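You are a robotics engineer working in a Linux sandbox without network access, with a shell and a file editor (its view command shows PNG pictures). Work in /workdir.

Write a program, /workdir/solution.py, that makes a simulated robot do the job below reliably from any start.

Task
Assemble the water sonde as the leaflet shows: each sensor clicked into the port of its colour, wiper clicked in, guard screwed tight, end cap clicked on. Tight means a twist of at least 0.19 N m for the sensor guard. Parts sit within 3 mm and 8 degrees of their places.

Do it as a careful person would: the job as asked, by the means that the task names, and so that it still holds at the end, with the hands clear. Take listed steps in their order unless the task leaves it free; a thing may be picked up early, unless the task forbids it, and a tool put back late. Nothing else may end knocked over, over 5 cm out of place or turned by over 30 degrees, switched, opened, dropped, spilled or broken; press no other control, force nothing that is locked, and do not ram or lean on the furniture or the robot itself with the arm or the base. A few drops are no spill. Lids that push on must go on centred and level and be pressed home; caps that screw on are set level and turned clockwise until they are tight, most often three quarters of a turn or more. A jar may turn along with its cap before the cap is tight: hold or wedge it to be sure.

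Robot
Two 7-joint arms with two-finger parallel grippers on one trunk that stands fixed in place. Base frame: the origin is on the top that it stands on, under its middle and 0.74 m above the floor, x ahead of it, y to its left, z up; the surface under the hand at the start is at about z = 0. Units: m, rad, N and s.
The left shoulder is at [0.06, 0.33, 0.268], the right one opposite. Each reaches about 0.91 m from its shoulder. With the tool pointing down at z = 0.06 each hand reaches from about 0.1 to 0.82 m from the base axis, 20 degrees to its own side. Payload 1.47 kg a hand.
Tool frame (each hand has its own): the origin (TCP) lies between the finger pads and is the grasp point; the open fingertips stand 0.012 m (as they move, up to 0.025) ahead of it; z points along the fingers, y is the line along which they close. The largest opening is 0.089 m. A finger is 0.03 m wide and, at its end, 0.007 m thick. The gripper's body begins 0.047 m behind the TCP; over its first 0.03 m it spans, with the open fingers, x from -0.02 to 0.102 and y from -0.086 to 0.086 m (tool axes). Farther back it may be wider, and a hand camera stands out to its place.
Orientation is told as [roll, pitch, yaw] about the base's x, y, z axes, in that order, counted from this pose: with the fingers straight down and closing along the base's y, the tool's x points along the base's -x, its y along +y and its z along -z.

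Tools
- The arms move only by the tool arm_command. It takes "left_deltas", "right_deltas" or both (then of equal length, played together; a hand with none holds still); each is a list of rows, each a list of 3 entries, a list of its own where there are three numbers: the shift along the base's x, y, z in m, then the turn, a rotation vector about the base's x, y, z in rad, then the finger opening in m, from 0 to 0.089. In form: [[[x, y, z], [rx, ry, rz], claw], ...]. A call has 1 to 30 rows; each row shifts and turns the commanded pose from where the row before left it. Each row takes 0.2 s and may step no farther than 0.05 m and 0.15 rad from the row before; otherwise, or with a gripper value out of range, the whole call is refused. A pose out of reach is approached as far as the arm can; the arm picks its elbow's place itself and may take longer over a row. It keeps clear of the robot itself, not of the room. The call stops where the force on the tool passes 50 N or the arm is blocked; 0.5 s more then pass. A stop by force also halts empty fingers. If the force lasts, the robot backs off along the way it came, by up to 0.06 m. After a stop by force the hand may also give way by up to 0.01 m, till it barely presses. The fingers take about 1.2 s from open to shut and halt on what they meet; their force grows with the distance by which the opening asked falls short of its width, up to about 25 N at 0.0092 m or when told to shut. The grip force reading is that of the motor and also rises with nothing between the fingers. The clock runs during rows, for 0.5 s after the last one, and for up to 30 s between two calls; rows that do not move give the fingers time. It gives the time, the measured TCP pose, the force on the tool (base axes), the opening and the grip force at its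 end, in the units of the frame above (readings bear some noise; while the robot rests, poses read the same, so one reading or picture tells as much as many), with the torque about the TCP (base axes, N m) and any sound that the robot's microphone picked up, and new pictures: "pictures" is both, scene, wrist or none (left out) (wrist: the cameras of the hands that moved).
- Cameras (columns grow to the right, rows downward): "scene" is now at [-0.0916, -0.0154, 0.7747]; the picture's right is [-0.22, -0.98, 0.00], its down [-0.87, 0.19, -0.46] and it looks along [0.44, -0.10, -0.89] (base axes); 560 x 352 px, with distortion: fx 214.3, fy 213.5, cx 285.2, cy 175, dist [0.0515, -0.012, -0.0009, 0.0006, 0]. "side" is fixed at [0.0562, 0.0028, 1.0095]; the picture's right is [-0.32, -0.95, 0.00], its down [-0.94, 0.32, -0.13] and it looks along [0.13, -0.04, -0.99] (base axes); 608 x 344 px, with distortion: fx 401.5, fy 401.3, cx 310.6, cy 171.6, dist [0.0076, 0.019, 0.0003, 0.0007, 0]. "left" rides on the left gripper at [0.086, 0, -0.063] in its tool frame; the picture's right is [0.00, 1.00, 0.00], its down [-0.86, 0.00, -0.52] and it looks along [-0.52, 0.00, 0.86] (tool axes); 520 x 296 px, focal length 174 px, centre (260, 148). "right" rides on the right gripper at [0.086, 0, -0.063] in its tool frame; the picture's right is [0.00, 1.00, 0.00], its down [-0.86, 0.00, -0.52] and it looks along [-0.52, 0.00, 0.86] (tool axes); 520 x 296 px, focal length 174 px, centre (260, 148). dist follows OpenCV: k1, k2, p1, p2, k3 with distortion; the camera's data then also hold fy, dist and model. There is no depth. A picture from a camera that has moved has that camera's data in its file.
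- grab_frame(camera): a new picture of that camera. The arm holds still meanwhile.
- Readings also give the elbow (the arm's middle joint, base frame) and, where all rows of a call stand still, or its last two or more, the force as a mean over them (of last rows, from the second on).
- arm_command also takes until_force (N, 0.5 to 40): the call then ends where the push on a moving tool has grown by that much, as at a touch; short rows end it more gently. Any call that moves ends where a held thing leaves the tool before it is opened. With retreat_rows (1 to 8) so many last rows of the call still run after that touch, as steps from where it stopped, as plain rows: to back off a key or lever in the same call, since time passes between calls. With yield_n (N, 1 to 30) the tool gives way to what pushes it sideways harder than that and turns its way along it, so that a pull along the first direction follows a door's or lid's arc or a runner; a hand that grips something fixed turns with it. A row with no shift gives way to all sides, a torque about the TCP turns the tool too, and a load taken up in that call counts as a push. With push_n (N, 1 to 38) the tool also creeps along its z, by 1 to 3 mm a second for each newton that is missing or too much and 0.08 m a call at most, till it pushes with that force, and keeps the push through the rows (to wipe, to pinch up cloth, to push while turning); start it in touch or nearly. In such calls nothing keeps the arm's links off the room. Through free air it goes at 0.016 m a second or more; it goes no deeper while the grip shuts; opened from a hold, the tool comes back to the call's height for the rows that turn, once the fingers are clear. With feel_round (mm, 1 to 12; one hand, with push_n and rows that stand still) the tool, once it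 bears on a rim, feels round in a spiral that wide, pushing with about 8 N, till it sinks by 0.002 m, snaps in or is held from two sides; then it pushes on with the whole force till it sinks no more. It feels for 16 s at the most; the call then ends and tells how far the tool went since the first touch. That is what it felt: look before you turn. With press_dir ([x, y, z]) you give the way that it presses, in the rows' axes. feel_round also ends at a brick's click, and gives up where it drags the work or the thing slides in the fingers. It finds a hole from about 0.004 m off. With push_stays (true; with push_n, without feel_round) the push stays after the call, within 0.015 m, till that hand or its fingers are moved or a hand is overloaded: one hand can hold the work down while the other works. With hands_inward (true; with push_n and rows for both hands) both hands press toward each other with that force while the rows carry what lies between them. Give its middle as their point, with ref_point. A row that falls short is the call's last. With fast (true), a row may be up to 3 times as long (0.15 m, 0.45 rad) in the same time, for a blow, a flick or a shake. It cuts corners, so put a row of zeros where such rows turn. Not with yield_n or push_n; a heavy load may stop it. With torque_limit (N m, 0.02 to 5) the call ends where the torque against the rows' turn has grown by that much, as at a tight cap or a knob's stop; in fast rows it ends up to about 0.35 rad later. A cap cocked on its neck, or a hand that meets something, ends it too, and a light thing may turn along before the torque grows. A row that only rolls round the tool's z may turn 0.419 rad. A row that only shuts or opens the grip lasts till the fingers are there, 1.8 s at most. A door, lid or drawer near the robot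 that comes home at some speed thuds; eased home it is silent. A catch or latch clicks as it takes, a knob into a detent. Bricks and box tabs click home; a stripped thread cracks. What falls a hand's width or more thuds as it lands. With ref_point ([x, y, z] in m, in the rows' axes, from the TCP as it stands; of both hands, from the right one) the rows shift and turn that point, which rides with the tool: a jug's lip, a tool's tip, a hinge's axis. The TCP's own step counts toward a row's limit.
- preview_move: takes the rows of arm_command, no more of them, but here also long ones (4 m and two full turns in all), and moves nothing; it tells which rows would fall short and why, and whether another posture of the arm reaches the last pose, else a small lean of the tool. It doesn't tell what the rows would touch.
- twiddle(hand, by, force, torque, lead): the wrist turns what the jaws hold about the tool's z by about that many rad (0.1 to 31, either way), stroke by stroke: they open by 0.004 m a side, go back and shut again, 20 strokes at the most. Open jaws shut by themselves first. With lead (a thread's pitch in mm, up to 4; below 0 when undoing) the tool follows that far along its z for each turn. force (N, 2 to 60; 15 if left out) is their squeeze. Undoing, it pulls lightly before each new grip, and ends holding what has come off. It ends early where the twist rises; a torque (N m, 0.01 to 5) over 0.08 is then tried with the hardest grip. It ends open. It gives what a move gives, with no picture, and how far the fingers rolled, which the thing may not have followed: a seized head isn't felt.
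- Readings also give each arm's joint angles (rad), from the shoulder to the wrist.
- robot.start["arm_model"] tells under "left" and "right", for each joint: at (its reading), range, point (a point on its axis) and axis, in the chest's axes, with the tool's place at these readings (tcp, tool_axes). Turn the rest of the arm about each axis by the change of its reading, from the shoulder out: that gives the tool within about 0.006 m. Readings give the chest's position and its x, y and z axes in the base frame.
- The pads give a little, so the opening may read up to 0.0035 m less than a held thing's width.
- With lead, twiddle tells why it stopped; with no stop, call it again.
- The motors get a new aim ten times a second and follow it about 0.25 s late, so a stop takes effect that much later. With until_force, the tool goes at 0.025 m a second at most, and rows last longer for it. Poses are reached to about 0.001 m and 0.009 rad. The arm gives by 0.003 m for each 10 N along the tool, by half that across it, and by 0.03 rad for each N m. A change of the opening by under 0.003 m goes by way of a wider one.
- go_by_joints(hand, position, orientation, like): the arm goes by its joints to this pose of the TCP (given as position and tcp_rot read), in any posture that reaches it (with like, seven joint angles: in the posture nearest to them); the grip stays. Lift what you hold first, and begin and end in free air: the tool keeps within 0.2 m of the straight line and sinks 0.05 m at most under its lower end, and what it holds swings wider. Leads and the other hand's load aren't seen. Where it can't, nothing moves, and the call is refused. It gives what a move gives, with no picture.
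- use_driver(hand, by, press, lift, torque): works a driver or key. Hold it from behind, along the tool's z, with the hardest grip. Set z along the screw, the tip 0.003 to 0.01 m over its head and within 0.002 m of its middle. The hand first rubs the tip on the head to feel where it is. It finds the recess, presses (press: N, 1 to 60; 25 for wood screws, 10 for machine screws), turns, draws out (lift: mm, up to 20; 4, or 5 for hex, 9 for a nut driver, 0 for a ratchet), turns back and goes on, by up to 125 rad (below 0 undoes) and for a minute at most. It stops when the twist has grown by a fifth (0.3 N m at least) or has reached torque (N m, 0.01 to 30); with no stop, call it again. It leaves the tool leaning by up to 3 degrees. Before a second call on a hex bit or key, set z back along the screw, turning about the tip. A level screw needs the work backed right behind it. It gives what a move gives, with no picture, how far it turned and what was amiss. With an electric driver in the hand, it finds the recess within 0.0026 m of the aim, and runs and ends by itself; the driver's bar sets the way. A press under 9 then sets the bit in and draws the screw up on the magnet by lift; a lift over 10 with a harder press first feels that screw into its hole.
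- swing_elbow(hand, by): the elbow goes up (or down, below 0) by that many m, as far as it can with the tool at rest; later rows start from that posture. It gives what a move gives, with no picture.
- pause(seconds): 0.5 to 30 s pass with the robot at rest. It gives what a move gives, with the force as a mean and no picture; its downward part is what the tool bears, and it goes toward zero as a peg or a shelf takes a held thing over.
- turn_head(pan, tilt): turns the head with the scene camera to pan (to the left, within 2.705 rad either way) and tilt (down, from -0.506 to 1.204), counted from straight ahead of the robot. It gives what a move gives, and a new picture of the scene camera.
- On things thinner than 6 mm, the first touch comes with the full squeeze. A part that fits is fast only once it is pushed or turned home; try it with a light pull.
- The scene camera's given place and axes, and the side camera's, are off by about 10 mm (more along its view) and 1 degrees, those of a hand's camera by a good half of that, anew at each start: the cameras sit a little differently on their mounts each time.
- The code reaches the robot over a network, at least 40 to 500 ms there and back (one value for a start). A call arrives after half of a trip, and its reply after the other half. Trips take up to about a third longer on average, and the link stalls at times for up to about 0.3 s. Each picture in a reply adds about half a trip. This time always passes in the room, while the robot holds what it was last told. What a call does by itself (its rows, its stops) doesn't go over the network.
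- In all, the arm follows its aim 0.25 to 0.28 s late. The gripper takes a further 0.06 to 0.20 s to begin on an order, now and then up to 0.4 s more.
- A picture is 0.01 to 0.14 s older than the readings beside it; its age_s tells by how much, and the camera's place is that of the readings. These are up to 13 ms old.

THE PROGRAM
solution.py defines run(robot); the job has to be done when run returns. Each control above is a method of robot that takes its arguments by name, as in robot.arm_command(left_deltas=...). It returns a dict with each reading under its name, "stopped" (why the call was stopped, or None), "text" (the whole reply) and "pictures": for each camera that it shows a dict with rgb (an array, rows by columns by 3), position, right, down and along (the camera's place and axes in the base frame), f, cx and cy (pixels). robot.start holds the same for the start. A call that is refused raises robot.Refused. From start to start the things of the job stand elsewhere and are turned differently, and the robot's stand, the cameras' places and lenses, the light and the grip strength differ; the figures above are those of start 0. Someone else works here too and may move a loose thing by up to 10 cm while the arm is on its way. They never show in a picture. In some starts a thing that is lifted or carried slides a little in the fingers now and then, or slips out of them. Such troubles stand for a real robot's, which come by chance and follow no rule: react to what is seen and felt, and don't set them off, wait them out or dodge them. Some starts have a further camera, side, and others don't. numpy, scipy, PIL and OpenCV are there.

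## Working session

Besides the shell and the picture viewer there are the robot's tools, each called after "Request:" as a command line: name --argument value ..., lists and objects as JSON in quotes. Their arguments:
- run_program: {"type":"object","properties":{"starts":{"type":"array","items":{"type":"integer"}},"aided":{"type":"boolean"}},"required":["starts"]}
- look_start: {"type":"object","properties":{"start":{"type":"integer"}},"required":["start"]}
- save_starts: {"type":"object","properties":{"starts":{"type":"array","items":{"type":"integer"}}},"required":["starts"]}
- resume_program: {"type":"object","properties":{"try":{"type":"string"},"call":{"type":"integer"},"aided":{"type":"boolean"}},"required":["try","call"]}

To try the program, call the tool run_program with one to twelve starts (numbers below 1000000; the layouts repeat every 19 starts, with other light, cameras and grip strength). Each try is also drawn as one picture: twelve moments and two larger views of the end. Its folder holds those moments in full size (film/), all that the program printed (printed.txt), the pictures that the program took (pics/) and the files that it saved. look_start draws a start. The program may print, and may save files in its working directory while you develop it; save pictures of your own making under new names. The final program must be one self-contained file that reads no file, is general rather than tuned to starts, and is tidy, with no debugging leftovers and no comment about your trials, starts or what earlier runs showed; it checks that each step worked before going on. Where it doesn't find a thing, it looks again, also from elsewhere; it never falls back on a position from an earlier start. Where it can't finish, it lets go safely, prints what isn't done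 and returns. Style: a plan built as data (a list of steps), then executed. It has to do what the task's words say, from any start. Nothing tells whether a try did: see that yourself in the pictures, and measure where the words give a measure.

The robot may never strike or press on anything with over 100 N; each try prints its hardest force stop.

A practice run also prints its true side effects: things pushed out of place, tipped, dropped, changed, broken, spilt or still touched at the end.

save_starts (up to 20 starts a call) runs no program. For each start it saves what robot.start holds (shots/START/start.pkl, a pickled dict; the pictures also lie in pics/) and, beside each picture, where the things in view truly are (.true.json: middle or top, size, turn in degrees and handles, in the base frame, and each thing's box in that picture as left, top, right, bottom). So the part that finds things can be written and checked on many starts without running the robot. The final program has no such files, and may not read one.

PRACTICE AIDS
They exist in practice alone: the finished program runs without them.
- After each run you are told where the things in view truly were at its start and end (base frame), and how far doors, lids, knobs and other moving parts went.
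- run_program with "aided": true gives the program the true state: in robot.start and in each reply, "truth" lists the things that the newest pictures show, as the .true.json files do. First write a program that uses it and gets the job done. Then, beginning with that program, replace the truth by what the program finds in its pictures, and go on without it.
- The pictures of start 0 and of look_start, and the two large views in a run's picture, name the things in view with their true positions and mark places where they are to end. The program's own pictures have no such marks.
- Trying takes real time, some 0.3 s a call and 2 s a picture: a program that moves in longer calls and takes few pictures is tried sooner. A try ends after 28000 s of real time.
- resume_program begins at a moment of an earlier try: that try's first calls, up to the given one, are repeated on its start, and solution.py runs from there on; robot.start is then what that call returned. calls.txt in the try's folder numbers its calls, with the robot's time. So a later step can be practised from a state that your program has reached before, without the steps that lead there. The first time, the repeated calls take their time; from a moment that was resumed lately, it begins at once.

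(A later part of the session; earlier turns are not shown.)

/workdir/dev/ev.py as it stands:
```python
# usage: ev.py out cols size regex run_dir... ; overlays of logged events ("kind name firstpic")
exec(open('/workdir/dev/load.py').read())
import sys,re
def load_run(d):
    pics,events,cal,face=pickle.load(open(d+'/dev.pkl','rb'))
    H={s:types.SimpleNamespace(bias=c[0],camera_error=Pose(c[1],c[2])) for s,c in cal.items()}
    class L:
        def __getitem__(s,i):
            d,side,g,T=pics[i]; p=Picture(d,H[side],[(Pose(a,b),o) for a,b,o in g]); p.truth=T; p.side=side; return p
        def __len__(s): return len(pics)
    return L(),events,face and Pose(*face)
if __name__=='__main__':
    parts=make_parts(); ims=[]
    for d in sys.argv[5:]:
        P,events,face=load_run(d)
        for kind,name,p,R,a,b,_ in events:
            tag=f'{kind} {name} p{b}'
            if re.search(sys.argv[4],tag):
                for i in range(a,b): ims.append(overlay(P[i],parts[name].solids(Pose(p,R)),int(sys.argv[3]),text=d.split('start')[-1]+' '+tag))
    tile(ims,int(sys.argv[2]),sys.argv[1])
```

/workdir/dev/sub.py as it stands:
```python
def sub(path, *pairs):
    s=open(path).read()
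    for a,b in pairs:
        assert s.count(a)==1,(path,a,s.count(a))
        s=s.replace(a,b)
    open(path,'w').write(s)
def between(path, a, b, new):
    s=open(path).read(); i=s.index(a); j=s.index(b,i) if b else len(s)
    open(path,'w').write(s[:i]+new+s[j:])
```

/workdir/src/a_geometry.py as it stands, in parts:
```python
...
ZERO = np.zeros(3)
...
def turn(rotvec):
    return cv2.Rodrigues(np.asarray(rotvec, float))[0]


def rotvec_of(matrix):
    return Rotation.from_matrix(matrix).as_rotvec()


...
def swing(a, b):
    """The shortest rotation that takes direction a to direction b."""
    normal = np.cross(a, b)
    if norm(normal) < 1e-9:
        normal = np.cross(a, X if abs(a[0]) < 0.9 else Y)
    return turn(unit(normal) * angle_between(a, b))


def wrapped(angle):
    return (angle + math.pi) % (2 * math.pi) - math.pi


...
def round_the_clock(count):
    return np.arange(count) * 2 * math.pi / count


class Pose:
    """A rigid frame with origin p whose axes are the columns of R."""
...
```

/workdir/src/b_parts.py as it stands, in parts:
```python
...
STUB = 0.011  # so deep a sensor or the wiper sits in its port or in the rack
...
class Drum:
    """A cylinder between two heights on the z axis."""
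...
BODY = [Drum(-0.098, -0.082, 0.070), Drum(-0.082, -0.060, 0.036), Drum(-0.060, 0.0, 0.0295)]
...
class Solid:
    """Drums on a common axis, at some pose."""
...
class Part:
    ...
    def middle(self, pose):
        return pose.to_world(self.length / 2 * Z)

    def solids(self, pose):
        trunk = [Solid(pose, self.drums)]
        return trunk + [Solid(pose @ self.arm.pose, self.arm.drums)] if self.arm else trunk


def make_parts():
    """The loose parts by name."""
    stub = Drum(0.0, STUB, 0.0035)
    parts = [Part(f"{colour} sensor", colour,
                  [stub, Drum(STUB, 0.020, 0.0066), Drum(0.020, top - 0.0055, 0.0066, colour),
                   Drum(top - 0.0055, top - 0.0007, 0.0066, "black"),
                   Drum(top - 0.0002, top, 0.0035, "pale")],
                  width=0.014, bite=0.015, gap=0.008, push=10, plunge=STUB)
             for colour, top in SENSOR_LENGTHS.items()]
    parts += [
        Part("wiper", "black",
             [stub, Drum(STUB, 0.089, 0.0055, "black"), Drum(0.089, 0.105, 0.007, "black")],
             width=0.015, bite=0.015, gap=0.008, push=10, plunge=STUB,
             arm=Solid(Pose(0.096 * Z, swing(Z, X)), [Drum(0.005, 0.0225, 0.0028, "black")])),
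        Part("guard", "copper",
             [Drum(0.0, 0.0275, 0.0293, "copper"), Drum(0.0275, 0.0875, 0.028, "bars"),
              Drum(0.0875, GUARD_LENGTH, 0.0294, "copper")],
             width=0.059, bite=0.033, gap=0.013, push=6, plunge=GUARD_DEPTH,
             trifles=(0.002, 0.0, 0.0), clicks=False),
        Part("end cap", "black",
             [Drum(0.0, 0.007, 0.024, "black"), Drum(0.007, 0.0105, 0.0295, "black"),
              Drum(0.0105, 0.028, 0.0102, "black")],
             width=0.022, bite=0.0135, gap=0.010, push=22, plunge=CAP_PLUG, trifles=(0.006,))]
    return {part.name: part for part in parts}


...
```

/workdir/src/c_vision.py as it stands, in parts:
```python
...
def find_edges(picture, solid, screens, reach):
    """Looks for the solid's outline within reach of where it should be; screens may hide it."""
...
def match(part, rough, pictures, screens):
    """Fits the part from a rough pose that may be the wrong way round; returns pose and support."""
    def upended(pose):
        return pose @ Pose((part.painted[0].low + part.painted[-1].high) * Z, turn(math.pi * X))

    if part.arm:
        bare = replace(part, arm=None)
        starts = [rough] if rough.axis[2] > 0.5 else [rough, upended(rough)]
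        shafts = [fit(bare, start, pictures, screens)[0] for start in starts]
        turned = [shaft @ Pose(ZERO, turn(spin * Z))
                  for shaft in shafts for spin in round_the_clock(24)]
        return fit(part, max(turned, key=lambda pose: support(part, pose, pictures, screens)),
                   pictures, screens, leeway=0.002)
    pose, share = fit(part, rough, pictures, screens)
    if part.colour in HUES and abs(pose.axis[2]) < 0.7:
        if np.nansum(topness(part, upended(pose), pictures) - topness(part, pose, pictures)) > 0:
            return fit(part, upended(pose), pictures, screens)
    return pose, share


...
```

```bash
cd /workdir && for s in 2 3 4; do echo == $s; grep -E "PULL|seat q|HITCH|FEEL|STOP|FORCE|FAST|stroke|TAKEN" runs/015_start$s/dev.log | cut -c1-200 | sed 's/   */ /g'; done; sed -n '/point the wiper/,/set the guard/p' runs/015_start2/dev.log | head -12 | cut -c1-200
```

```text
== 2
 202.8 c83 p30 FAST [-0.7 1.5 1.2]
 202.8 c83 p30 PULL free: False [-0.7 1.5 1.2] at [290. -7. 132.] tilt 0.2 | err [ 0.3 -0.4 0.2] T0 Y-75.0
 204.9 c84 p30 PULL [-0.6 -1.5 -0.6] at [290. -6. 135.] tilt 0.1 | err [ 0.1 -0.5 0.8] T0 Y-75.0 [0.302, 0.005, 0.059]
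 206.7 c85 p30 PULL [-0.1 0.1 0.4] at [290. -6. 140.] tilt 0.1 | err [0.3 0. 0.7] T0 Y-75.0 [0.302, 0.005, 0.059]
 241.8 c100 p33 seat q0.86 green sensor [-0.6 0.3 -0.1] at [290. -6. 131.] tilt 1.0 | err [0. 0.5 0.3] T0 Y-75.0
 333.5 c141 p45 seat q0.90 red sensor [-0.3 0.3 -0.2] at [290. 17. 134.] tilt 0.3 | err [ 0.4 -0.1 0.2] T0 Y-103.0
 422.8 c181 p57 seat q0.83 yellow sensor [ 0.1 0.2 -0.4] at [314. 17. 137.] tilt 0.6 | err [ 0.2 -0.2 0.1] T0 Y0.0
 517.3 c222 p69 seat q0.84 blue sensor [ 0.2 0.1 -0.2] at [314. -7. 140.] tilt 0.2 | err [0.2 0.4 0.2] T0 Y-105.0
 613.5 c263 p81 seat q0.60 wiper [ 1. -0.5 -1. ] at [300. -2. 149.] tilt 1.7 yaw -120 | err [ 0.6 -1.1 -0.5] T0 Y-118.0
 654.5 c286 p88 seat q0.61 wiper [ 1.4 -0.2 -0.4] at [302. -2. 150.] tilt 2.0 yaw -105 | err [ 1.8 -0.4 0.1] T0 Y-108.0
 694.1 c309 p95 seat q0.63 wiper [ 1.5 -0.3 -0.3] at [302. -3. 150.] tilt 1.9 yaw -106 | err [ 1.7 -0.5 0.1] T0 Y-105.0
 733.9 c332 p102 seat q0.60 wiper [ 1.4 -0.3 -0.1] at [302. -3. 150.] tilt 1.7 yaw -105 | err [ 1.9 -0.6 0.3] T0 Y-104.0
 984.4 c447 p111 stroke right 12.5 rad [ -1.7 -19. 23.7 24.7 30.3] -90.0
1004.7 c455 p114 seat q0.77 guard [ 0.4 0.1 -0.7] at [303. 5. 155.] tilt 0.5 | err [0.8 0. 0.3] T0 Y86.0
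1119.7 c507 p133 STOP stopped in row 14 (right hand): the held thing left the tool; the commanded pose is now the measured one
1119.7 c507 p133 HITCH the end cap slipped out of the fingers
1214.5 c548 p145 FAST [-0.9 0.8 -0.4]
1214.5 c548 p145 PULL free: False [-0.9 0.8 -0.4] at [302. 5. 227.] tilt 0.2 | err [0.3 0.2 5.1] T0 Y158.0
1215.8 c549 p145 PULL [-0.2 0.2 0. ] at [302. 5. 227.] tilt 0.1 | err [0.3 0.2 5.1] T0 Y158.0 [0.302, 0.005, 0.059]
1217.0 c550 p145 PULL [0.3 0.9 0. ] at [302. 5. 227.] tilt 0.1 | err [0.3 0.1 5.1] T0 Y158.0 [0.302, 0.005, 0.059]
1243.3 c561 p148 seat q0.87 end cap [-0.2 0.8 -1.1] at [302. 6. 222.] tilt 2.2 | err [ 0.2 0.7 -0.1] T0 Y158.0
== 3
 202.0 c83 p30 FAST [0.7 0.6 2. ]
 202.0 c83 p30 PULL free: False [0.7 0.6 2. ] at [290. -57. 131.] tilt 0.1 | err [ 0.3 -0. -0.5] T0 Y-75.0
 203.9 c84 p30 PULL [ 0.3 2.5 -1.4] at [290. -57. 134.] tilt 0.3 | err [ 0.2 -0. -0. ] T0 Y-75.0 [0.302, -0.045, 0.059]
 205.8 c85 p30 PULL [ 0.6 1.1 -0.4] at [290. -57. 138.] tilt 0.1 | err [ 0.2 -0.1 -0.5] T0 Y-75.0 [0.302, -0.045, 0.059]
 240.9 c100 p33 seat q0.89 green sensor [-0.2 0. -0. ] at [290. -57. 131.] tilt 0.4 | err [-0.4 0.2 -0.2] T0 Y-75.0
 342.8 c142 p45 seat q0.85 red sensor [ 0.6 -0. 0.1] at [290. -33. 134.] tilt 0.8 | err [ 0.4 -0.5 -0. ] T0 Y-105.0
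 448.8 c185 p57 seat q0.83 yellow sensor [-0. -0.2 -0.2] at [313. -34. 137.] tilt 0.6 | err [-0.8 -0.8 -0.3] T0 Y0.0
 548.1 c227 p69 seat q0.84 blue sensor [ 0.2 -0.2 -0.2] at [313. -57. 140.] tilt 0.6 | err [-0.7 -0. -0.3] T0 Y-103.0
 654.5 c269 p81 seat q0.69 wiper [ 1.5 1.2 -0.1] at [301. -51. 150.] tilt 2.0 yaw -107 | err [ 0.8 0.9 -0.5] T0 Y-108.0
 694.5 c292 p88 seat q0.68 wiper [ 1.5 0.1 -0.7] at [301. -52. 149.] tilt 2.0 yaw -106 | err [ 0.9 -0.3 -0.8] T0 Y-107.0
 734.4 c315 p95 seat q0.70 wiper [ 1.3 0.1 -0.5] at [301. -52. 149.] tilt 1.6 yaw -106 | err [ 0.7 -0.3 -0.6] T0 Y-107.0
 774.4 c338 p102 seat q0.68 wiper [ 1.8 -0. -0.2] at [301. -52. 150.] tilt 2.3 yaw -107 | err [ 1.2 -0.4 -0.3] T0 Y-107.0
1070.3 c448 p129 STOP stopped in row 3 (left hand): it sank and bears again, or is held from two sides; the commanded pose is now the measured one
1070.3 c448 p129 FEEL [-0.1 0.1 4.1] F [ 0.8 -1.5 -1.1] at [302. -44. 159.] tilt 0.7 | err [-0.3 0.5 0.4] T0 Y115.0
1261.3 c538 p129 stroke left 12.5 rad [ 1.7 -18.3 17.7 26. 30.3 28.3 32. ] -90.0
1280.0 c545 p132 seat q0.80 guard [ 0.1 0.3 -0.5] at [302. -45. 155.] tilt 0.4 | err [-0.4 0.1 -0.1] T0 Y117.0
1359.6 c579 p141 FAST [ 1.6 -1.3 0.3]
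1359.6 c579 p141 PULL free: False [ 1.6 -1.3 0.3] at [302. -45. 228.] tilt 0.4 | err [-0.3 -0.1 5.6] T0 Y144.0
1360.9 c580 p141 PULL [ 0.6 -0.2 -0.3] at [302. -45. 228.] tilt 0.4 | err [-0.3 -0.1 5.6] T0 Y144.0 [0.302, -0.045, 0.059]
1362.1 c581 p141 PULL [-0.1 -0.6 -0.4] at [302. -45. 228.] tilt 0.4 | err [-0.3 -0.2 5.6] T0 Y144.0 [0.302, -0.045, 0.059]
1381.0 c591 p144 seat q0.89 end cap [-0.2 -0.4 -0.3] at [301. -46. 222.] tilt 2.2 | err [-0.8 -0.6 0.1] T0 Y144.0
== 4
 136.5 c57 p24 HITCH something now bars the way to the green sensor
 295.6 c132 p45 PULL free: True [ 0. 0. -2.1] at [240. 42. 146.] tilt 0.1 | err [ 0.2 -0.4 0.4] T0 Y-75.0
 297.3 c133 p45 PULL [ 1.1 -0.2 0.1] at [239. 41. 151.] tilt 0.1 | err [ 0.2 -1. 0.5] T0 Y-75.0 [0.252, 0.055, 0.059]
 299.0 c134 p45 PULL [ 0.8 -0.1 0.1] at [239. 41. 153.] tilt 0.1 | err [ 0.1 -0.7 0.3] T0 Y-75.0 [0.252, 0.055, 0.059]
 324.1 c148 p48 seat q0.86 green sensor [ 0.2 0. -0.5] at [240. 43. 131.] tilt 0.5 | err [ 0.2 -0.1 -0.2] T0 Y-75.0
 406.0 c188 p60 seat q0.89 red sensor [-0.1 0.4 -0.5] at [240. 67. 134.] tilt 0.1 | err [ 0. -0.4 -0.2] T0 Y122.0
 492.8 c228 p72 seat q0.86 yellow sensor [ 0.3 0.1 -0.3] at [264. 66. 137.] tilt 0.6 | err [-0.2 -0.7 -0.1] T0 Y0.0
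 578.4 c269 p84 seat q0.82 blue sensor [ 0. -0.1 -0.2] at [263. 43. 140.] tilt 0.2 | err [-0.6 -0.3 0. ] T0 Y122.0
 666.0 c309 p96 seat q0.57 wiper [-1. -0.1 -0.2] at [258. 56. 150.] tilt 1.1 yaw 15 | err [ 9. 8.4 -0.1] T0 Y-117.0
 681.2 c320 p99 HITCH the fingers met something on their way down to the wiper
 703.9 c333 p102 HITCH the fingers met something on their way down to the wiper
 726.6 c346 p105 HITCH the fingers met something on their way down to the wiper
 751.0 c360 p108 HITCH the fingers met something on their way down to the wiper
 795.2 c385 p115 seat q0.55 wiper [ 1.1 -1.9 -0.5] at [246. 51. 150.] tilt 2.9 yaw -164 | err [ 0.6 -2.4 -0.3] T0 Y-163.0
 834.4 c408 p122 seat q0.62 wiper [ 1.6 -0. -0.2] at [247. 51. 150.] tilt 1.8 yaw -153 | err [ 0.7 -1. -0.1] T0 Y-152.0
 873.4 c431 p129 seat q0.56 wiper [ 0.7 -1.4 0.2] at [251. 46. 151.] tilt 2.5 yaw -103 | err [ 0.8 -2.2 -0.2] T0 Y-105.0
1120.7 c550 p138 stroke right 12.5 rad [ 0. -10.7 24.7 29. 29.3 51. ] -90.0
1141.3 c558 p141 seat q0.82 guard [ 0.5 -0.3 -0.8] at [252. 54. 155.] tilt 0.4 | err [ 0.2 -0.8 -0. ] T0 Y-17.0
1217.9 c592 p150 FAST [-0.6 0.8 -0.3]
1217.9 c592 p150 PULL free: False [-0.6 0.8 -0.3] at [251. 55. 220.] tilt 0.2 | err [-0.5 0.5 -1.8] T0 Y-50.0
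1219.2 c593 p150 PULL [-0.8 0.5 2. ] at [252. 56. 221.] tilt 0.3 | err [-0.1 0.8 -1.8] T0 Y-50.0 [0.252, 0.055, 0.059]
1220.9 c594 p150 PULL [-0.2 0.1 -0.8] at [252. 55. 223.] tilt 0.3 | err [-0.1 0.4 -1.9] T0 Y-50.0 [0.252, 0.055, 0.059]
1256.2 c609 p153 seat q0.88 end cap [-0.1 0.4 -0.9] at [252. 55. 222.] tilt 1.9 | err [-0.4 -0. -0.1] T0 Y-50.0
 613.5 c263 p81 point the wiper as in the leaflet
 621.7 c266 p82   there wiper 0.66
 621.7 c266 p82   see guard 0.79 0.77 0.24 at [ 332. -124.   73.] tilt 2.3 | err [ 0.4 -0.7  3.6] T0 Y36.0
 621.7 c266 p82   see end cap 0.09 0.00 at [374. 121.  22.] tilt 10.9 | err [115.2 393.7  -2.3] T0 Y121.0
 624.1 c268 p83   there wiper 0.51
 624.1 c268 p83   see guard 0.76 0.75 0.17 at [ 332. -123.   75.] tilt 3.0 | err [-0.4 -0.3  5.6] T0 Y36.0
 624.1 c268 p83   see end cap 0.00 at [370.  71.  19.] tilt 10.1 | err [111.3 343.7  -4.6] T0 Y121.0
 626.6 c270 p84   there wiper 0.71
 626.6 c270 p84   see guard 0.62 0.39 0.12 at [ 329. -123.   82.] tilt 4.2 | err [-2.9  0.2 13. ] T0 Y36.0
 626.6 c270 p84   see end cap 0.08 at [380.  69.  18.] tilt 8.1 | err [120.5 342.   -5.8] T0 Y121.0
 635.6 c276 p85   there wiper 0.63
 638.0 c277 p85   grasp left rot [-1.5  0.4 60.5] q [ 0.4 -0.2  0.5  2.3  0.1  1.  -1.3] open 0.0151 foot [ -0.8   0.  114.7] at [299.  -2. 149.] tilt 1.5 yaw -120 | err [ 0.2 -0.8 -0.5] T0 Y-118.0
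```

```bash
cd /workdir && sed -n '/click the end cap/,/END/p' runs/015_start2/dev.log | grep -v "there\|PULL" | cut -c1-200| sed 's/   */ /g'; sed -n '/click the end cap/,/END/p' runs/015_start3/dev.log | grep  "grasp\|inspect\|put" | cut -c1-200| sed 's/   */ /g';  sed -n '/set the guard/,/screw/p' runs/015_start3/dev.log | grep -v "there\|see" | cut -c1-200| sed 's/   */ /g'; sed -n 503,509p runs/015_start2/calls.txt
```

```text
1004.7 c455 p114 click the end cap on
1020.5 c461 p116 see end cap 0.22 0.18 0.14 at [484. 297. 21.] tilt 2.9 | err [225.3 570.3 -2.8] T0 Y121.0
1031.8 c467 p118 see end cap 0.13 at [337. 137. 28.] tilt 9.4 | err [ 77.9 410.1 3.7] T0 Y121.0
1041.0 c473 p120 see end cap 0.83 0.33 0.09 at [ 261. -273. 23.] tilt 4.7 | err [ 1.8 -0.4 -0.7] T0 Y121.0
1055.0 c479 p123 see end cap 0.33 0.22 0.18 at [ 241. -283. 18.] tilt 16.3 | err [-18.2 -10.4 -5.7] T0 Y121.0
1070.1 c485 p126 see end cap 0.76 0.31 0.13 at [ 261. -273. 25.] tilt 2.6 | err [ 1.5 -0.5 1.2] T0 Y121.0
1085.2 c491 p129 see end cap 0.79 0.35 0.23 at [ 260. -273. 24.] tilt 2.1 | err [ 1. -0. 0.5] T0 Y121.0
1085.2 c491 p129 found end cap at [ 260. -273. 25.] tilt 0.0 | err [0.8 0.2 0.8] T0 Y121.0
1113.4 c505 p133 grasp right rot [ 0.1 -11.5 -165.3] q [-0.1 -0.4 0.4 3. 0.2 0.8 -0.2] open 0.0222 foot [ 5.9 0. 40.6] at [ 260. -273. 25.] tilt 0.1 | err [ 0.9 -0.7 0.9] T0 Y121.0
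1119.7 c507 p133 heard thud
1119.7 c507 p133 STOP stopped in row 14 (right hand): the held thing left the tool; the commanded pose is now the measured one
1119.7 c507 p133 HITCH the end cap slipped out of the fingers
1125.6 c509 p133 click the end cap on
1139.3 c515 p136 see end cap 0.81 0.18 0.02 at [ 293. -218. 24.] tilt 0.5 | err [ 0.7 -0.3 -0.1] T0 Y127.0
1154.9 c521 p139 see end cap 0.82 0.82 0.24 at [ 293. -218. 24.] tilt 2.2 | err [ 1.5 -0.5 0.2] T0 Y127.0
1154.9 c521 p139 found end cap at [ 293. -218. 24.] tilt 0.0 | err [ 1.1 -0.2 0.4] T0 Y127.0
1182.3 c535 p143 grasp right rot [ -0.1 -0.4 -150.8] q [ 0.1 -0.4 0.5 3. 0.3 0.5 -0.3] open 0.0218 foot [-0.4 0. 40.2] at [ 293. -219. 24.] tilt 0.1 | err [0.4 0.2 0.3] T0 Y127.0
1200.7 c541 p145 inspect q0.56/0.11 foot moved [ 1.1 -0. 4.9] rot 3.6 at [302. 3. 253.] tilt 0.1 | err [0.3 0.5 5.4] T0 Y158.0
1212.9 c547 p145 heard snap
1212.9 c547 p145 put True [-0.1 0.2 4.3] F [-1.1 -0.3 1.4] at [302. 5. 227.] tilt 0.2 | err [0.3 0.2 5.2] T0 Y158.0
1214.5 c548 p145 FAST [-0.9 0.8 -0.4]
1220.3 c552 p145 put True [-0. 0.3 3.9] F [-0.2 0.4 -0.6] at [302. 5. 227.] tilt 0.2 | err [0.4 0.3 4.8] T0 Y158.0
1243.3 c561 p148 seat q0.87 end cap [-0.2 0.8 -1.1] at [302. 6. 222.] tilt 2.2 | err [ 0.2 0.7 -0.1] T0 Y158.0
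1243.3 c561 p148 take the hands away
1248.9 c562 p148 END
1326.5 c566 p139 grasp right rot [ 0.2 -0.1 -165.1] q [-0.2 -0. 0.5 2.7 0. 0.5 0. ] open 0.0213 foot [ 0.2 0. 39.4] at [ 397. -229. 25.] tilt 0.2 | err [-0.3 0.4 0.8] T0 Y112.0
1346.0 c572 p141 inspect q0.61/0.35 foot moved [ 0.4 -0. 5.8] rot 1.8 at [304. -40. 249.] tilt 0.3 | err [-0.3 -0.3 6.2] T1 Y144.0
1358.0 c578 p141 put True [ 0.3 -0. 5.2] F [ 0.3 -0.5 0.3] at [302. -45. 228.] tilt 0.4 | err [-0.3 -0.1 5.6] T0 Y144.0
1365.6 c583 p141 put True [0.3 0. 5.2] F [-0.8 -1. 0.5] at [302. -45. 228.] tilt 0.4 | err [-0.3 -0.1 5.6] T0 Y144.0
 774.4 c338 p102 set the guard on its thread
 788.3 c344 p105 found guard at [ 136. -183. 29.] tilt 90.0 | err [-0.7 -0.3 -0.2] T90 Y85.0
 820.5 c358 p109 grasp right rot [ 0. -30.3 175.1] q [ 0.1 -0.3 0.7 3. 0.7 1. 0.2] open 0.0589 foot [ 51.7 0. -23.6] at [ 137. -183. 28.] tilt 90.0 | err [-0.3 -0. -0.5] T90 Y85.0
 838.4 c364 p111 inspect q0.69/0.74 foot moved [-0.5 -0. -0.6] rot 0.2 at [412. 124. 256.] tilt 90.1 | err [ 0.3 0.2 -0.7] T91 Y90.0
 859.7 c371 p111 put True [ 0.1 -0. 0.5] F [-0.5 -0.4 -2.8] at [412. 125. 40.] tilt 90.2 | err [-0.4 0.7 -0.3] T90 Y90.0
 892.6 c381 p114 found guard at [411. 125. 39.] tilt 89.1 | err [-0.7 -0.5 -0.5] T90 Y90.0
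 929.3 c396 p118 grasp left rot [ 0.3 -42.8 -0.1] q [ 0.3 -0. 0.4 2.8 -2. 0.5 -0.5] open 0.0592 foot [-68.8 -0. 78.1] at [411. 125. 40.] tilt 89.1 | err [-0.8 0. -0.4] T90 Y90.0
 959.4 c405 p120 inspect q0.76/0.77 foot moved [-1.5 0. -0.9] rot -1.2 at [411. 124. 284.] tilt 0.3 | err [-0.4 -0.6 0. ] T1 Y167.0
 979.8 c412 p120 put True [-0.7 -1.5 1.2] F [-0.5 1.1 -1.2] at [411. 124. 70.] tilt 0.3 | err [-0. -0.5 1.2] T1 Y167.0
1001.8 c421 p123 found guard at [410. 125. 69.] tilt 0.0 | err [-0.6 -0.4 -0.3] T0 Y167.0
1027.0 c435 p127 grasp left rot [ 0.2 0.4 149.8] q [ 0.6 -0. -0.1 2.4 0. 0.7 0. ] open 0.0592 foot [ -0.4 0. 106. ] at [410. 125. 69.] tilt 0.2 | err [-0.5 -0.2 -0.2] T0 Y167.0
1042.5 c441 p129 inspect q0.73/0.73 foot moved [0.7 0. 0.3] rot -0.6 at [301. -46. 285.] tilt 0.5 | err [-0.5 0.8 0.7] T1 Y117.0
1058.5 c447 p129 put True [ 0.3 -1.6 11.6] F [ 0.3 -0.8 -3.2] at [302. -46. 167.] tilt 0.4 | err [ 0. -0.4 0.9] T1 Y117.0
1070.3 c448 p129 STOP stopped in row 3 (left hand): it sank and bears again, or is held from two sides; the commanded pose is now the measured one
1070.3 c448 p129 FEEL [-0.1 0.1 4.1] F [ 0.8 -1.5 -1.1] at [302. -44. 159.] tilt 0.7 | err [-0.3 0.5 0.4] T0 Y115.0
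1075.5 c450 p129 screw the guard tight
503 1111.1 s arm_command
504 1111.4 s grab_frame
505 1113.4 s arm_command
506 1116.0 s arm_command
507 1119.7 s arm_command
508 1123.1 s arm_command
509 1125.6 s arm_command
```

```bash
cd /workdir
for s in 2 3 4; do echo == $s; grep -E "inspect" runs/015_start$s/dev.log | cut -c1-200 | sed 's/   */ /g;s/at \[.*| err/err/'; grep "see end cap" runs/015_start$s/dev.log | awk '$7>0.4' | sed 's/   */ /g' | grep -vE "err \[ ?-?[0-9]\.[0-9]? +-?[0-9]\." ;  grep "see guard" runs/015_start$s/dev.log | awk '$6>0.4' | sed 's/   */ /g' | grep -vE "err \[ ?-?[0-9]\.[0-9]? +-?[0-9]\.[0-9]? +-?[0-9]\." | head -8; done
```

```text
== 2
 187.0 c76 p30 inspect q0.65/0.66 foot moved [-0.1 0. 1.2] rot 0.9 err [-0.2 -0.6 0.7] T0 Y-75.0
 304.2 c127 p42 inspect q0.77/0.60 foot moved [-0.7 0. 1.9] rot 0.4 err [0.1 0.2 2.5] T0 Y-103.0
 391.4 c167 p54 inspect q0.59/0.60 foot moved [0.2 0. 0.8] rot -0.7 err [0.4 0.3 0.4] T0 Y0.0
 478.0 c207 p66 inspect q0.82/0.71 foot moved [-0.5 -0. -0.9] rot 0.2 err [ 0.8 -0.1 -1.2] T0 Y-105.0
 583.2 c249 p78 inspect q0.60/0.62 foot moved [-0.2 -0. 4. ] rot -0.1 err [ 3.6 -1. 3.7] T0 Y-118.0
 791.2 c359 p111 inspect q0.77/0.75 foot moved [-1.7 0. 0.3] rot -1.9 err [-0.2 1. 1. ] T0 Y79.0
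1200.7 c541 p145 inspect q0.56/0.11 foot moved [ 1.1 -0. 4.9] rot 3.6 err [0.3 0.5 5.4] T0 Y158.0
 626.6 c270 p84 see guard 0.62 0.39 0.12 at [ 329. -123. 82.] tilt 4.2 | err [-2.9 0.2 13. ] T0 Y36.0
 662.3 c289 p89 see guard 0.87 0.80 0.19 at [ 329. -123. 81.] tilt 2.8 | err [-2.9 0.5 12.4] T0 Y36.0
 702.0 c312 p96 see guard 0.81 0.80 0.21 at [ 330. -123. 80.] tilt 2.8 | err [-2.4 0.4 11.4] T0 Y36.0
 704.3 c314 p97 see guard 0.75 0.70 0.24 at [ 327. -122. 89.] tilt 4.2 | err [-4.8 1.4 20.4] T0 Y36.0
 706.6 c316 p98 see guard 0.77 0.76 0.19 at [ 327. -122. 90.] tilt 4.7 | err [-5.1 1.1 21.2] T0 Y36.0
== 3
 186.6 c76 p30 inspect q0.64/0.69 foot moved [ 0.1 -0. -1.5] rot -0.6 err [-0.2 0.1 0.2] T0 Y-75.0
 303.0 c127 p42 inspect q0.76/0.72 foot moved [-0.7 0. 0.4] rot 0.0 err [-0.2 -0.6 -0.2] T1 Y-105.0
 407.4 c169 p54 inspect q0.62/0.59 foot moved [-1.9 -0. 1. ] rot -1.4 err [ 0.1 -0.5 0.9] T0 Y0.0
 509.9 c212 p66 inspect q0.73/0.79 foot moved [ 0.5 0. -0.6] rot -0.5 err [ 0.2 -0.1 0.7] T0 Y-105.0
 613.7 c254 p78 inspect q0.70/0.74 foot moved [0.5 0. 0.1] rot 0.1 err [ 1.1 -0.2 -1. ] T1 Y-108.0
 838.4 c364 p111 inspect q0.69/0.74 foot moved [-0.5 -0. -0.6] rot 0.2 err [ 0.3 0.2 -0.7] T91 Y90.0
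 959.4 c405 p120 inspect q0.76/0.77 foot moved [-1.5 0. -0.9] rot -1.2 err [-0.4 -0.6 0. ] T1 Y167.0
1042.5 c441 p129 inspect q0.73/0.73 foot moved [0.7 0. 0.3] rot -0.6 err [-0.5 0.8 0.7] T1 Y117.0
1346.0 c572 p141 inspect q0.61/0.35 foot moved [ 0.4 -0. 5.8] rot 1.8 err [-0.3 -0.3 6.2] T1 Y144.0
== 4
 207.6 c91 p36 inspect q0.90/0.81 foot moved [ 0.2 0. -0.7] rot 1.5 err [ 0.3 -0. -0.4] T1 Y43.0
 279.2 c125 p45 inspect q0.73/0.64 foot moved [-0.7 0. 0.2] rot 0.7 err [ 0.1 -0.4 -0.4] T0 Y-75.0
 379.1 c174 p57 inspect q0.74/0.53 foot moved [ 0.7 -0. 1.1] rot -0.0 err [-0.3 -0.3 1.6] T0 Y122.0
 462.2 c214 p69 inspect q0.75/0.68 foot moved [ 0.5 -0. 0.2] rot 1.7 err [ 0.3 -0.2 -0.4] T0 Y0.0
 549.6 c255 p81 inspect q0.72/0.77 foot moved [ 0.8 0. -0.1] rot -0.2 err [0.4 0.3 1. ] T0 Y122.0
 635.6 c295 p93 inspect q0.63/0.63 foot moved [0.1 0. 0. ] rot 0.2 err [ 3.5 -0.9 -0.2] T0 Y-117.0
 927.7 c457 p138 inspect q0.80/0.80 foot moved [-0. -0. 0.] rot -0.6 err [-0.2 0.7 -0. ] T0 Y-17.0
1203.9 c585 p150 inspect q0.64/0.57 foot moved [-3.4 -0. 1.7] rot -2.4 err [-0.8 0.2 -0.5] T1 Y-50.0
 133.6 c55 p23 see guard 0.78 0.68 0.57 at [160. 171. 73.] tilt 27.6 | err [-26.3 0.3 4.4] T0 Y-2.0
 136.5 c57 p24 see guard 0.59 0.54 0.30 at [211. 176. 67.] tilt 26.2 | err [24.7 4.9 -2. ] T0 Y-2.0
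```

```bash
cd /workdir && python dev/ev.py a.png 6 260 "seat wiper p(81|96)" runs/015_start2 runs/015_start4 && cat > dev/t15.py <<'E'
import sys; sys.argv=sys.argv[:1]; exec(open('/workdir/dev/t10.py').read())
parts=make_parts(); w=parts['wiper']
for d in sorted(glob.glob('/workdir/runs/015_*')):
    P,events,face=load_run(d)
    for kind,name,p,R,a,b,known in events:
        if kind!='seat' or name!='wiper': continue
        pics=[P[i] for i in range(a,b)]; t=pics[-1].truth['wiper']
        scr=[Solid(face,BODY)]+[s for n,(pp,RR) in known.items() if n!=name for s in parts[n].solids(Pose(pp,RR))]
        seat=Pose(face.p-STUB*Z,face.R); out='%s true %.0f'%(d[-2:],t['yaw']+90)
        spins=np.radians(np.arange(-180,180,3))
        for arm in (w.arm,Solid(Pose(0.0965*Z,swing(Z,X)),[Drum(0.008,0.0225,0.003,'black')]),Solid(Pose(0.0945*Z,swing(Z,X)),[Drum(0.008,0.0225,0.0035,'black')])):
            q=[]
            for s in spins:
                pose=seat@Pose(ZERO,turn(s*Z)); E=[find_edges(pic,Solid(pose@arm.pose,arm.drums),scr+w.solids(pose)[:1],0) for pic in pics]
                q.append(np.concatenate([e.weights*np.exp(-e.offsets**2) for e in E if e]).mean())
            q=np.array(q); i=q.argmax(); out+=' | %.0f q%.2f other %.2f'%(spins[i]*57.3,q[i],q[abs(wrapped(spins-spins[i]))>0.2].max())
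        print(out)
E
python dev/t15.py
```

```text
t2 true -28 | -27 q0.32 other 0.24 | -24 q0.34 other 0.23 | -27 q0.35 other 0.26
t2 true -18 | -15 q0.38 other 0.26 | -15 q0.45 other 0.22 | -18 q0.35 other 0.23
t2 true -15 | -15 q0.38 other 0.27 | -12 q0.40 other 0.23 | -15 q0.39 other 0.25
t2 true -14 | -12 q0.39 other 0.23 | -9 q0.43 other 0.18 | -15 q0.40 other 0.25
t3 true -18 | -15 q0.37 other 0.27 | -18 q0.34 other 0.22 | -18 q0.51 other 0.27
t3 true -17 | -18 q0.38 other 0.25 | -15 q0.34 other 0.24 | -18 q0.54 other 0.28
t3 true -17 | -18 q0.36 other 0.25 | -15 q0.35 other 0.24 | -18 q0.54 other 0.26
t3 true -17 | -18 q0.39 other 0.25 | -15 q0.39 other 0.24 | -18 q0.50 other 0.27
t4 true -27 | -27 q0.41 other 0.29 | -24 q0.46 other 0.26 | -27 q0.43 other 0.25
t4 true -73 | -72 q0.33 other 0.26 | -69 q0.41 other 0.31 | -75 q0.50 other 0.28
t4 true -62 | -60 q0.37 other 0.27 | -60 q0.48 other 0.38 | -63 q0.58 other 0.28
t4 true -15 | -12 q0.41 other 0.32 | -12 q0.40 other 0.27 | -18 q0.44 other 0.29
```

View /workdir/view/a.png

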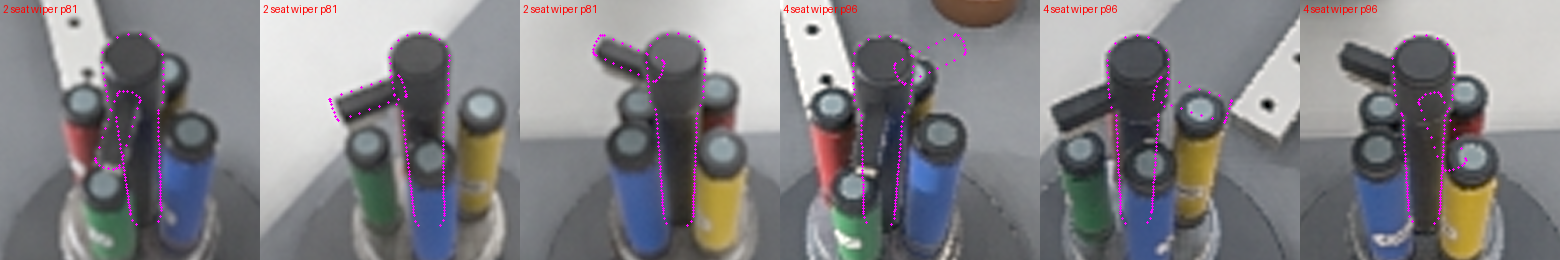

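```bash
cd /workdir && cat > dev/t16.py <<'E'
import sys; sys.argv=sys.argv[:1]; exec(open('/workdir/dev/t10.py').read())
parts=make_parts(); w=parts['wiper']; S=[]
for d in sorted(glob.glob('/workdir/runs/01[45]_*')):
    P,events,face=load_run(d); n=0
    for kind,name,p,R,a,b,known in events:
        if kind not in('seat','see') or name!='wiper' or b-a!=3 or (kind=='see' and b<30): continue
        pics=[P[i] for i in range(a,b)]; t=pics[-1].truth['wiper']
        scr=[Solid(face,BODY)]+[s for n,(pp,RR) in known.items() if n!=name for s in parts[n].solids(Pose(pp,RR))]
        foot=face.p-STUB*Z if kind=='seat' else np.array([face.p[0],face.p[1]+.195,0.015])
        S.append((kind,pics,scr,Pose(foot,turn(math.radians(t['yaw'])*Z))))
def score(z,r,L):
    q=[]
    for kind,pics,scr,pose in S:
        E=[find_edges(pic,Solid(pose@Pose(z*Z,swing(Z,X)),[Drum(0.005,L,r,'black')]),scr+w.solids(pose)[:1],0) for pic in pics]
        q.append(np.concatenate([e.weights*np.exp(-e.offsets**2) for e in E if e]).mean())
    return np.mean(q)
if 0:
  for z in(.094,.095,.096,.097):
    print(z,[[round(score(z,r,L),2) for L in(.022,.023,.024)] for r in(.0025,.003,.0035)])
for kind,pics,scr,pose in S:
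    t=time.time(); p,q=match(w,pose@Pose(ZERO,turn(0.1*Z)),pics,scr); print(kind,'%.2f'%q,(w.middle(p)-w.middle(pose))*1e3,rotvec_of(p.R@pose.R.T)*57.3,'%.1fs'%(time.time()-t))
E
sed 's/^if 0:/if 1:/' dev/t16.py > /tmp/t.py; python /tmp/t.py | sed 's/np.float64//g' | head -4
```

```text
0.094 [[(0.5), (0.32), (0.29)], [(0.53), (0.35), (0.33)], [(0.47), (0.33), (0.33)]]
0.095 [[(0.52), (0.27), (0.27)], [(0.59), (0.38), (0.39)], [(0.54), (0.4), (0.41)]]
0.096 [[(0.52), (0.3), (0.3)], [(0.54), (0.36), (0.36)], [(0.46), (0.34), (0.34)]]
0.097 [[(0.49), (0.35), (0.32)], [(0.41), (0.28), (0.26)], [(0.32), (0.22), (0.21)]]
```

```bash
cd /workdir && sed 's/^if 0:/if 1:/;s/(.094,.095,.096,.097)/(.0945,.095,.0955)/;s/(.022,.023,.024)/(.0205,.021,.0215,.022)/;s/(.0025,.003,.0035)/(.003,.0033)/' dev/t16.py > /tmp/t.py; python /tmp/t.py | sed 's/np.float64//g' | head -3
python - <<'E'
exec(open('dev/sub.py').read())
sub('src/b_parts.py',('Solid(Pose(0.096 * Z, swing(Z, X)), [Drum(0.005, 0.0225, 0.0028, "black")])','Solid(Pose(0.095 * Z, swing(Z, X)), [Drum(0.005, 0.0215, 0.003, "black")])'))
sub('src/c_vision.py',('for shaft in shafts for spin in round_the_clock(24)]','for shaft in shafts for spin in round_the_clock(60)]'))
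E
python dev/t16.py
```

```text
0.0945 [[(0.57), (0.67), (0.68), (0.57)], [(0.62), (0.7), (0.67), (0.56)]]
0.095 [[(0.59), (0.71), (0.71), (0.59)], [(0.66), (0.74), (0.71), (0.58)]]
0.0955 [[(0.59), (0.7), (0.7), (0.58)], [(0.64), (0.72), (0.68), (0.56)]]
see 0.87 [-0.    0.02  0.69] [-0.11  0.18  1.04] 0.8s
see 0.87 [-0.12  0.16 -0.4 ] [-0.03  0.01 -1.  ] 0.9s
see 0.87 [-0.09 -0.16  0.51] [-0.03 -0.01 -0.8 ] 0.8s
see 0.90 [-0.21 -0.24  0.59] [ 0.12 -0.04 -0.93] 0.8s
see 0.86 [-0.07 -0.04 -0.21] [-0.29  0.05 -0.34] 0.8s
see 0.90 [0.02 0.05 0.24] [ 0.03 -0.04  0.96] 0.8s
see 0.89 [ 0.17 -0.02  0.17] [-0.02 -0.07 -0.44] 0.8s
see 0.82 [ 0.18 -0.27  0.32] [ 0.16  0.13 -1.02] 0.9s
see 0.89 [-0.08 -0.05  0.66] [-0.03  0.07 -0.41] 0.8s
seat 0.70 [ 1.04 -0.54 -0.44] [-0.96 -1.25 -0.01] 0.8s
seat 0.66 [ 1.37 -0.15 -0.34] [-0.4  -1.84  0.13] 0.8s
seat 0.71 [ 1.44 -0.29 -0.26] [-0.49 -1.8  -1.24] 0.8s
seat 0.68 [ 1.44 -0.33 -0.01] [-0.54 -1.59  0.12] 0.8s
see 0.90 [-0.14  0.02  0.2 ] [0.04 0.05 1.47] 0.8s
seat 0.74 [1.43 1.15 0.11] [ 1.13 -1.63  0.25] 0.8s
seat 0.76 [1.36 0.08 0.07] [-0.29 -1.57 -0.31] 0.8s
seat 0.78 [ 1.32  0.03 -0.19] [-0.29 -1.56 -0.28] 0.8s
seat 0.76 [ 1.73 -0.07  0.16] [-0.6  -1.97 -0.34] 0.8s
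see 0.90 [0.15 0.17 0.33] [-0.04 -0.05 -0.36] 0.9s
seat 0.68 [-1.03 -0.17 -0.27] [-0.32  1.22 -0.72] 0.8s
seat 0.63 [ 0.98 -1.85 -0.33] [-2.66 -1.08 -0.35] 0.8s
seat 0.70 [ 1.5  -0.11 -0.05] [-0.2  -1.74 -1.17] 0.7s
seat 0.61 [ 0.81 -1.55  0.61] [-2.31 -0.68  1.87] 0.7s
```

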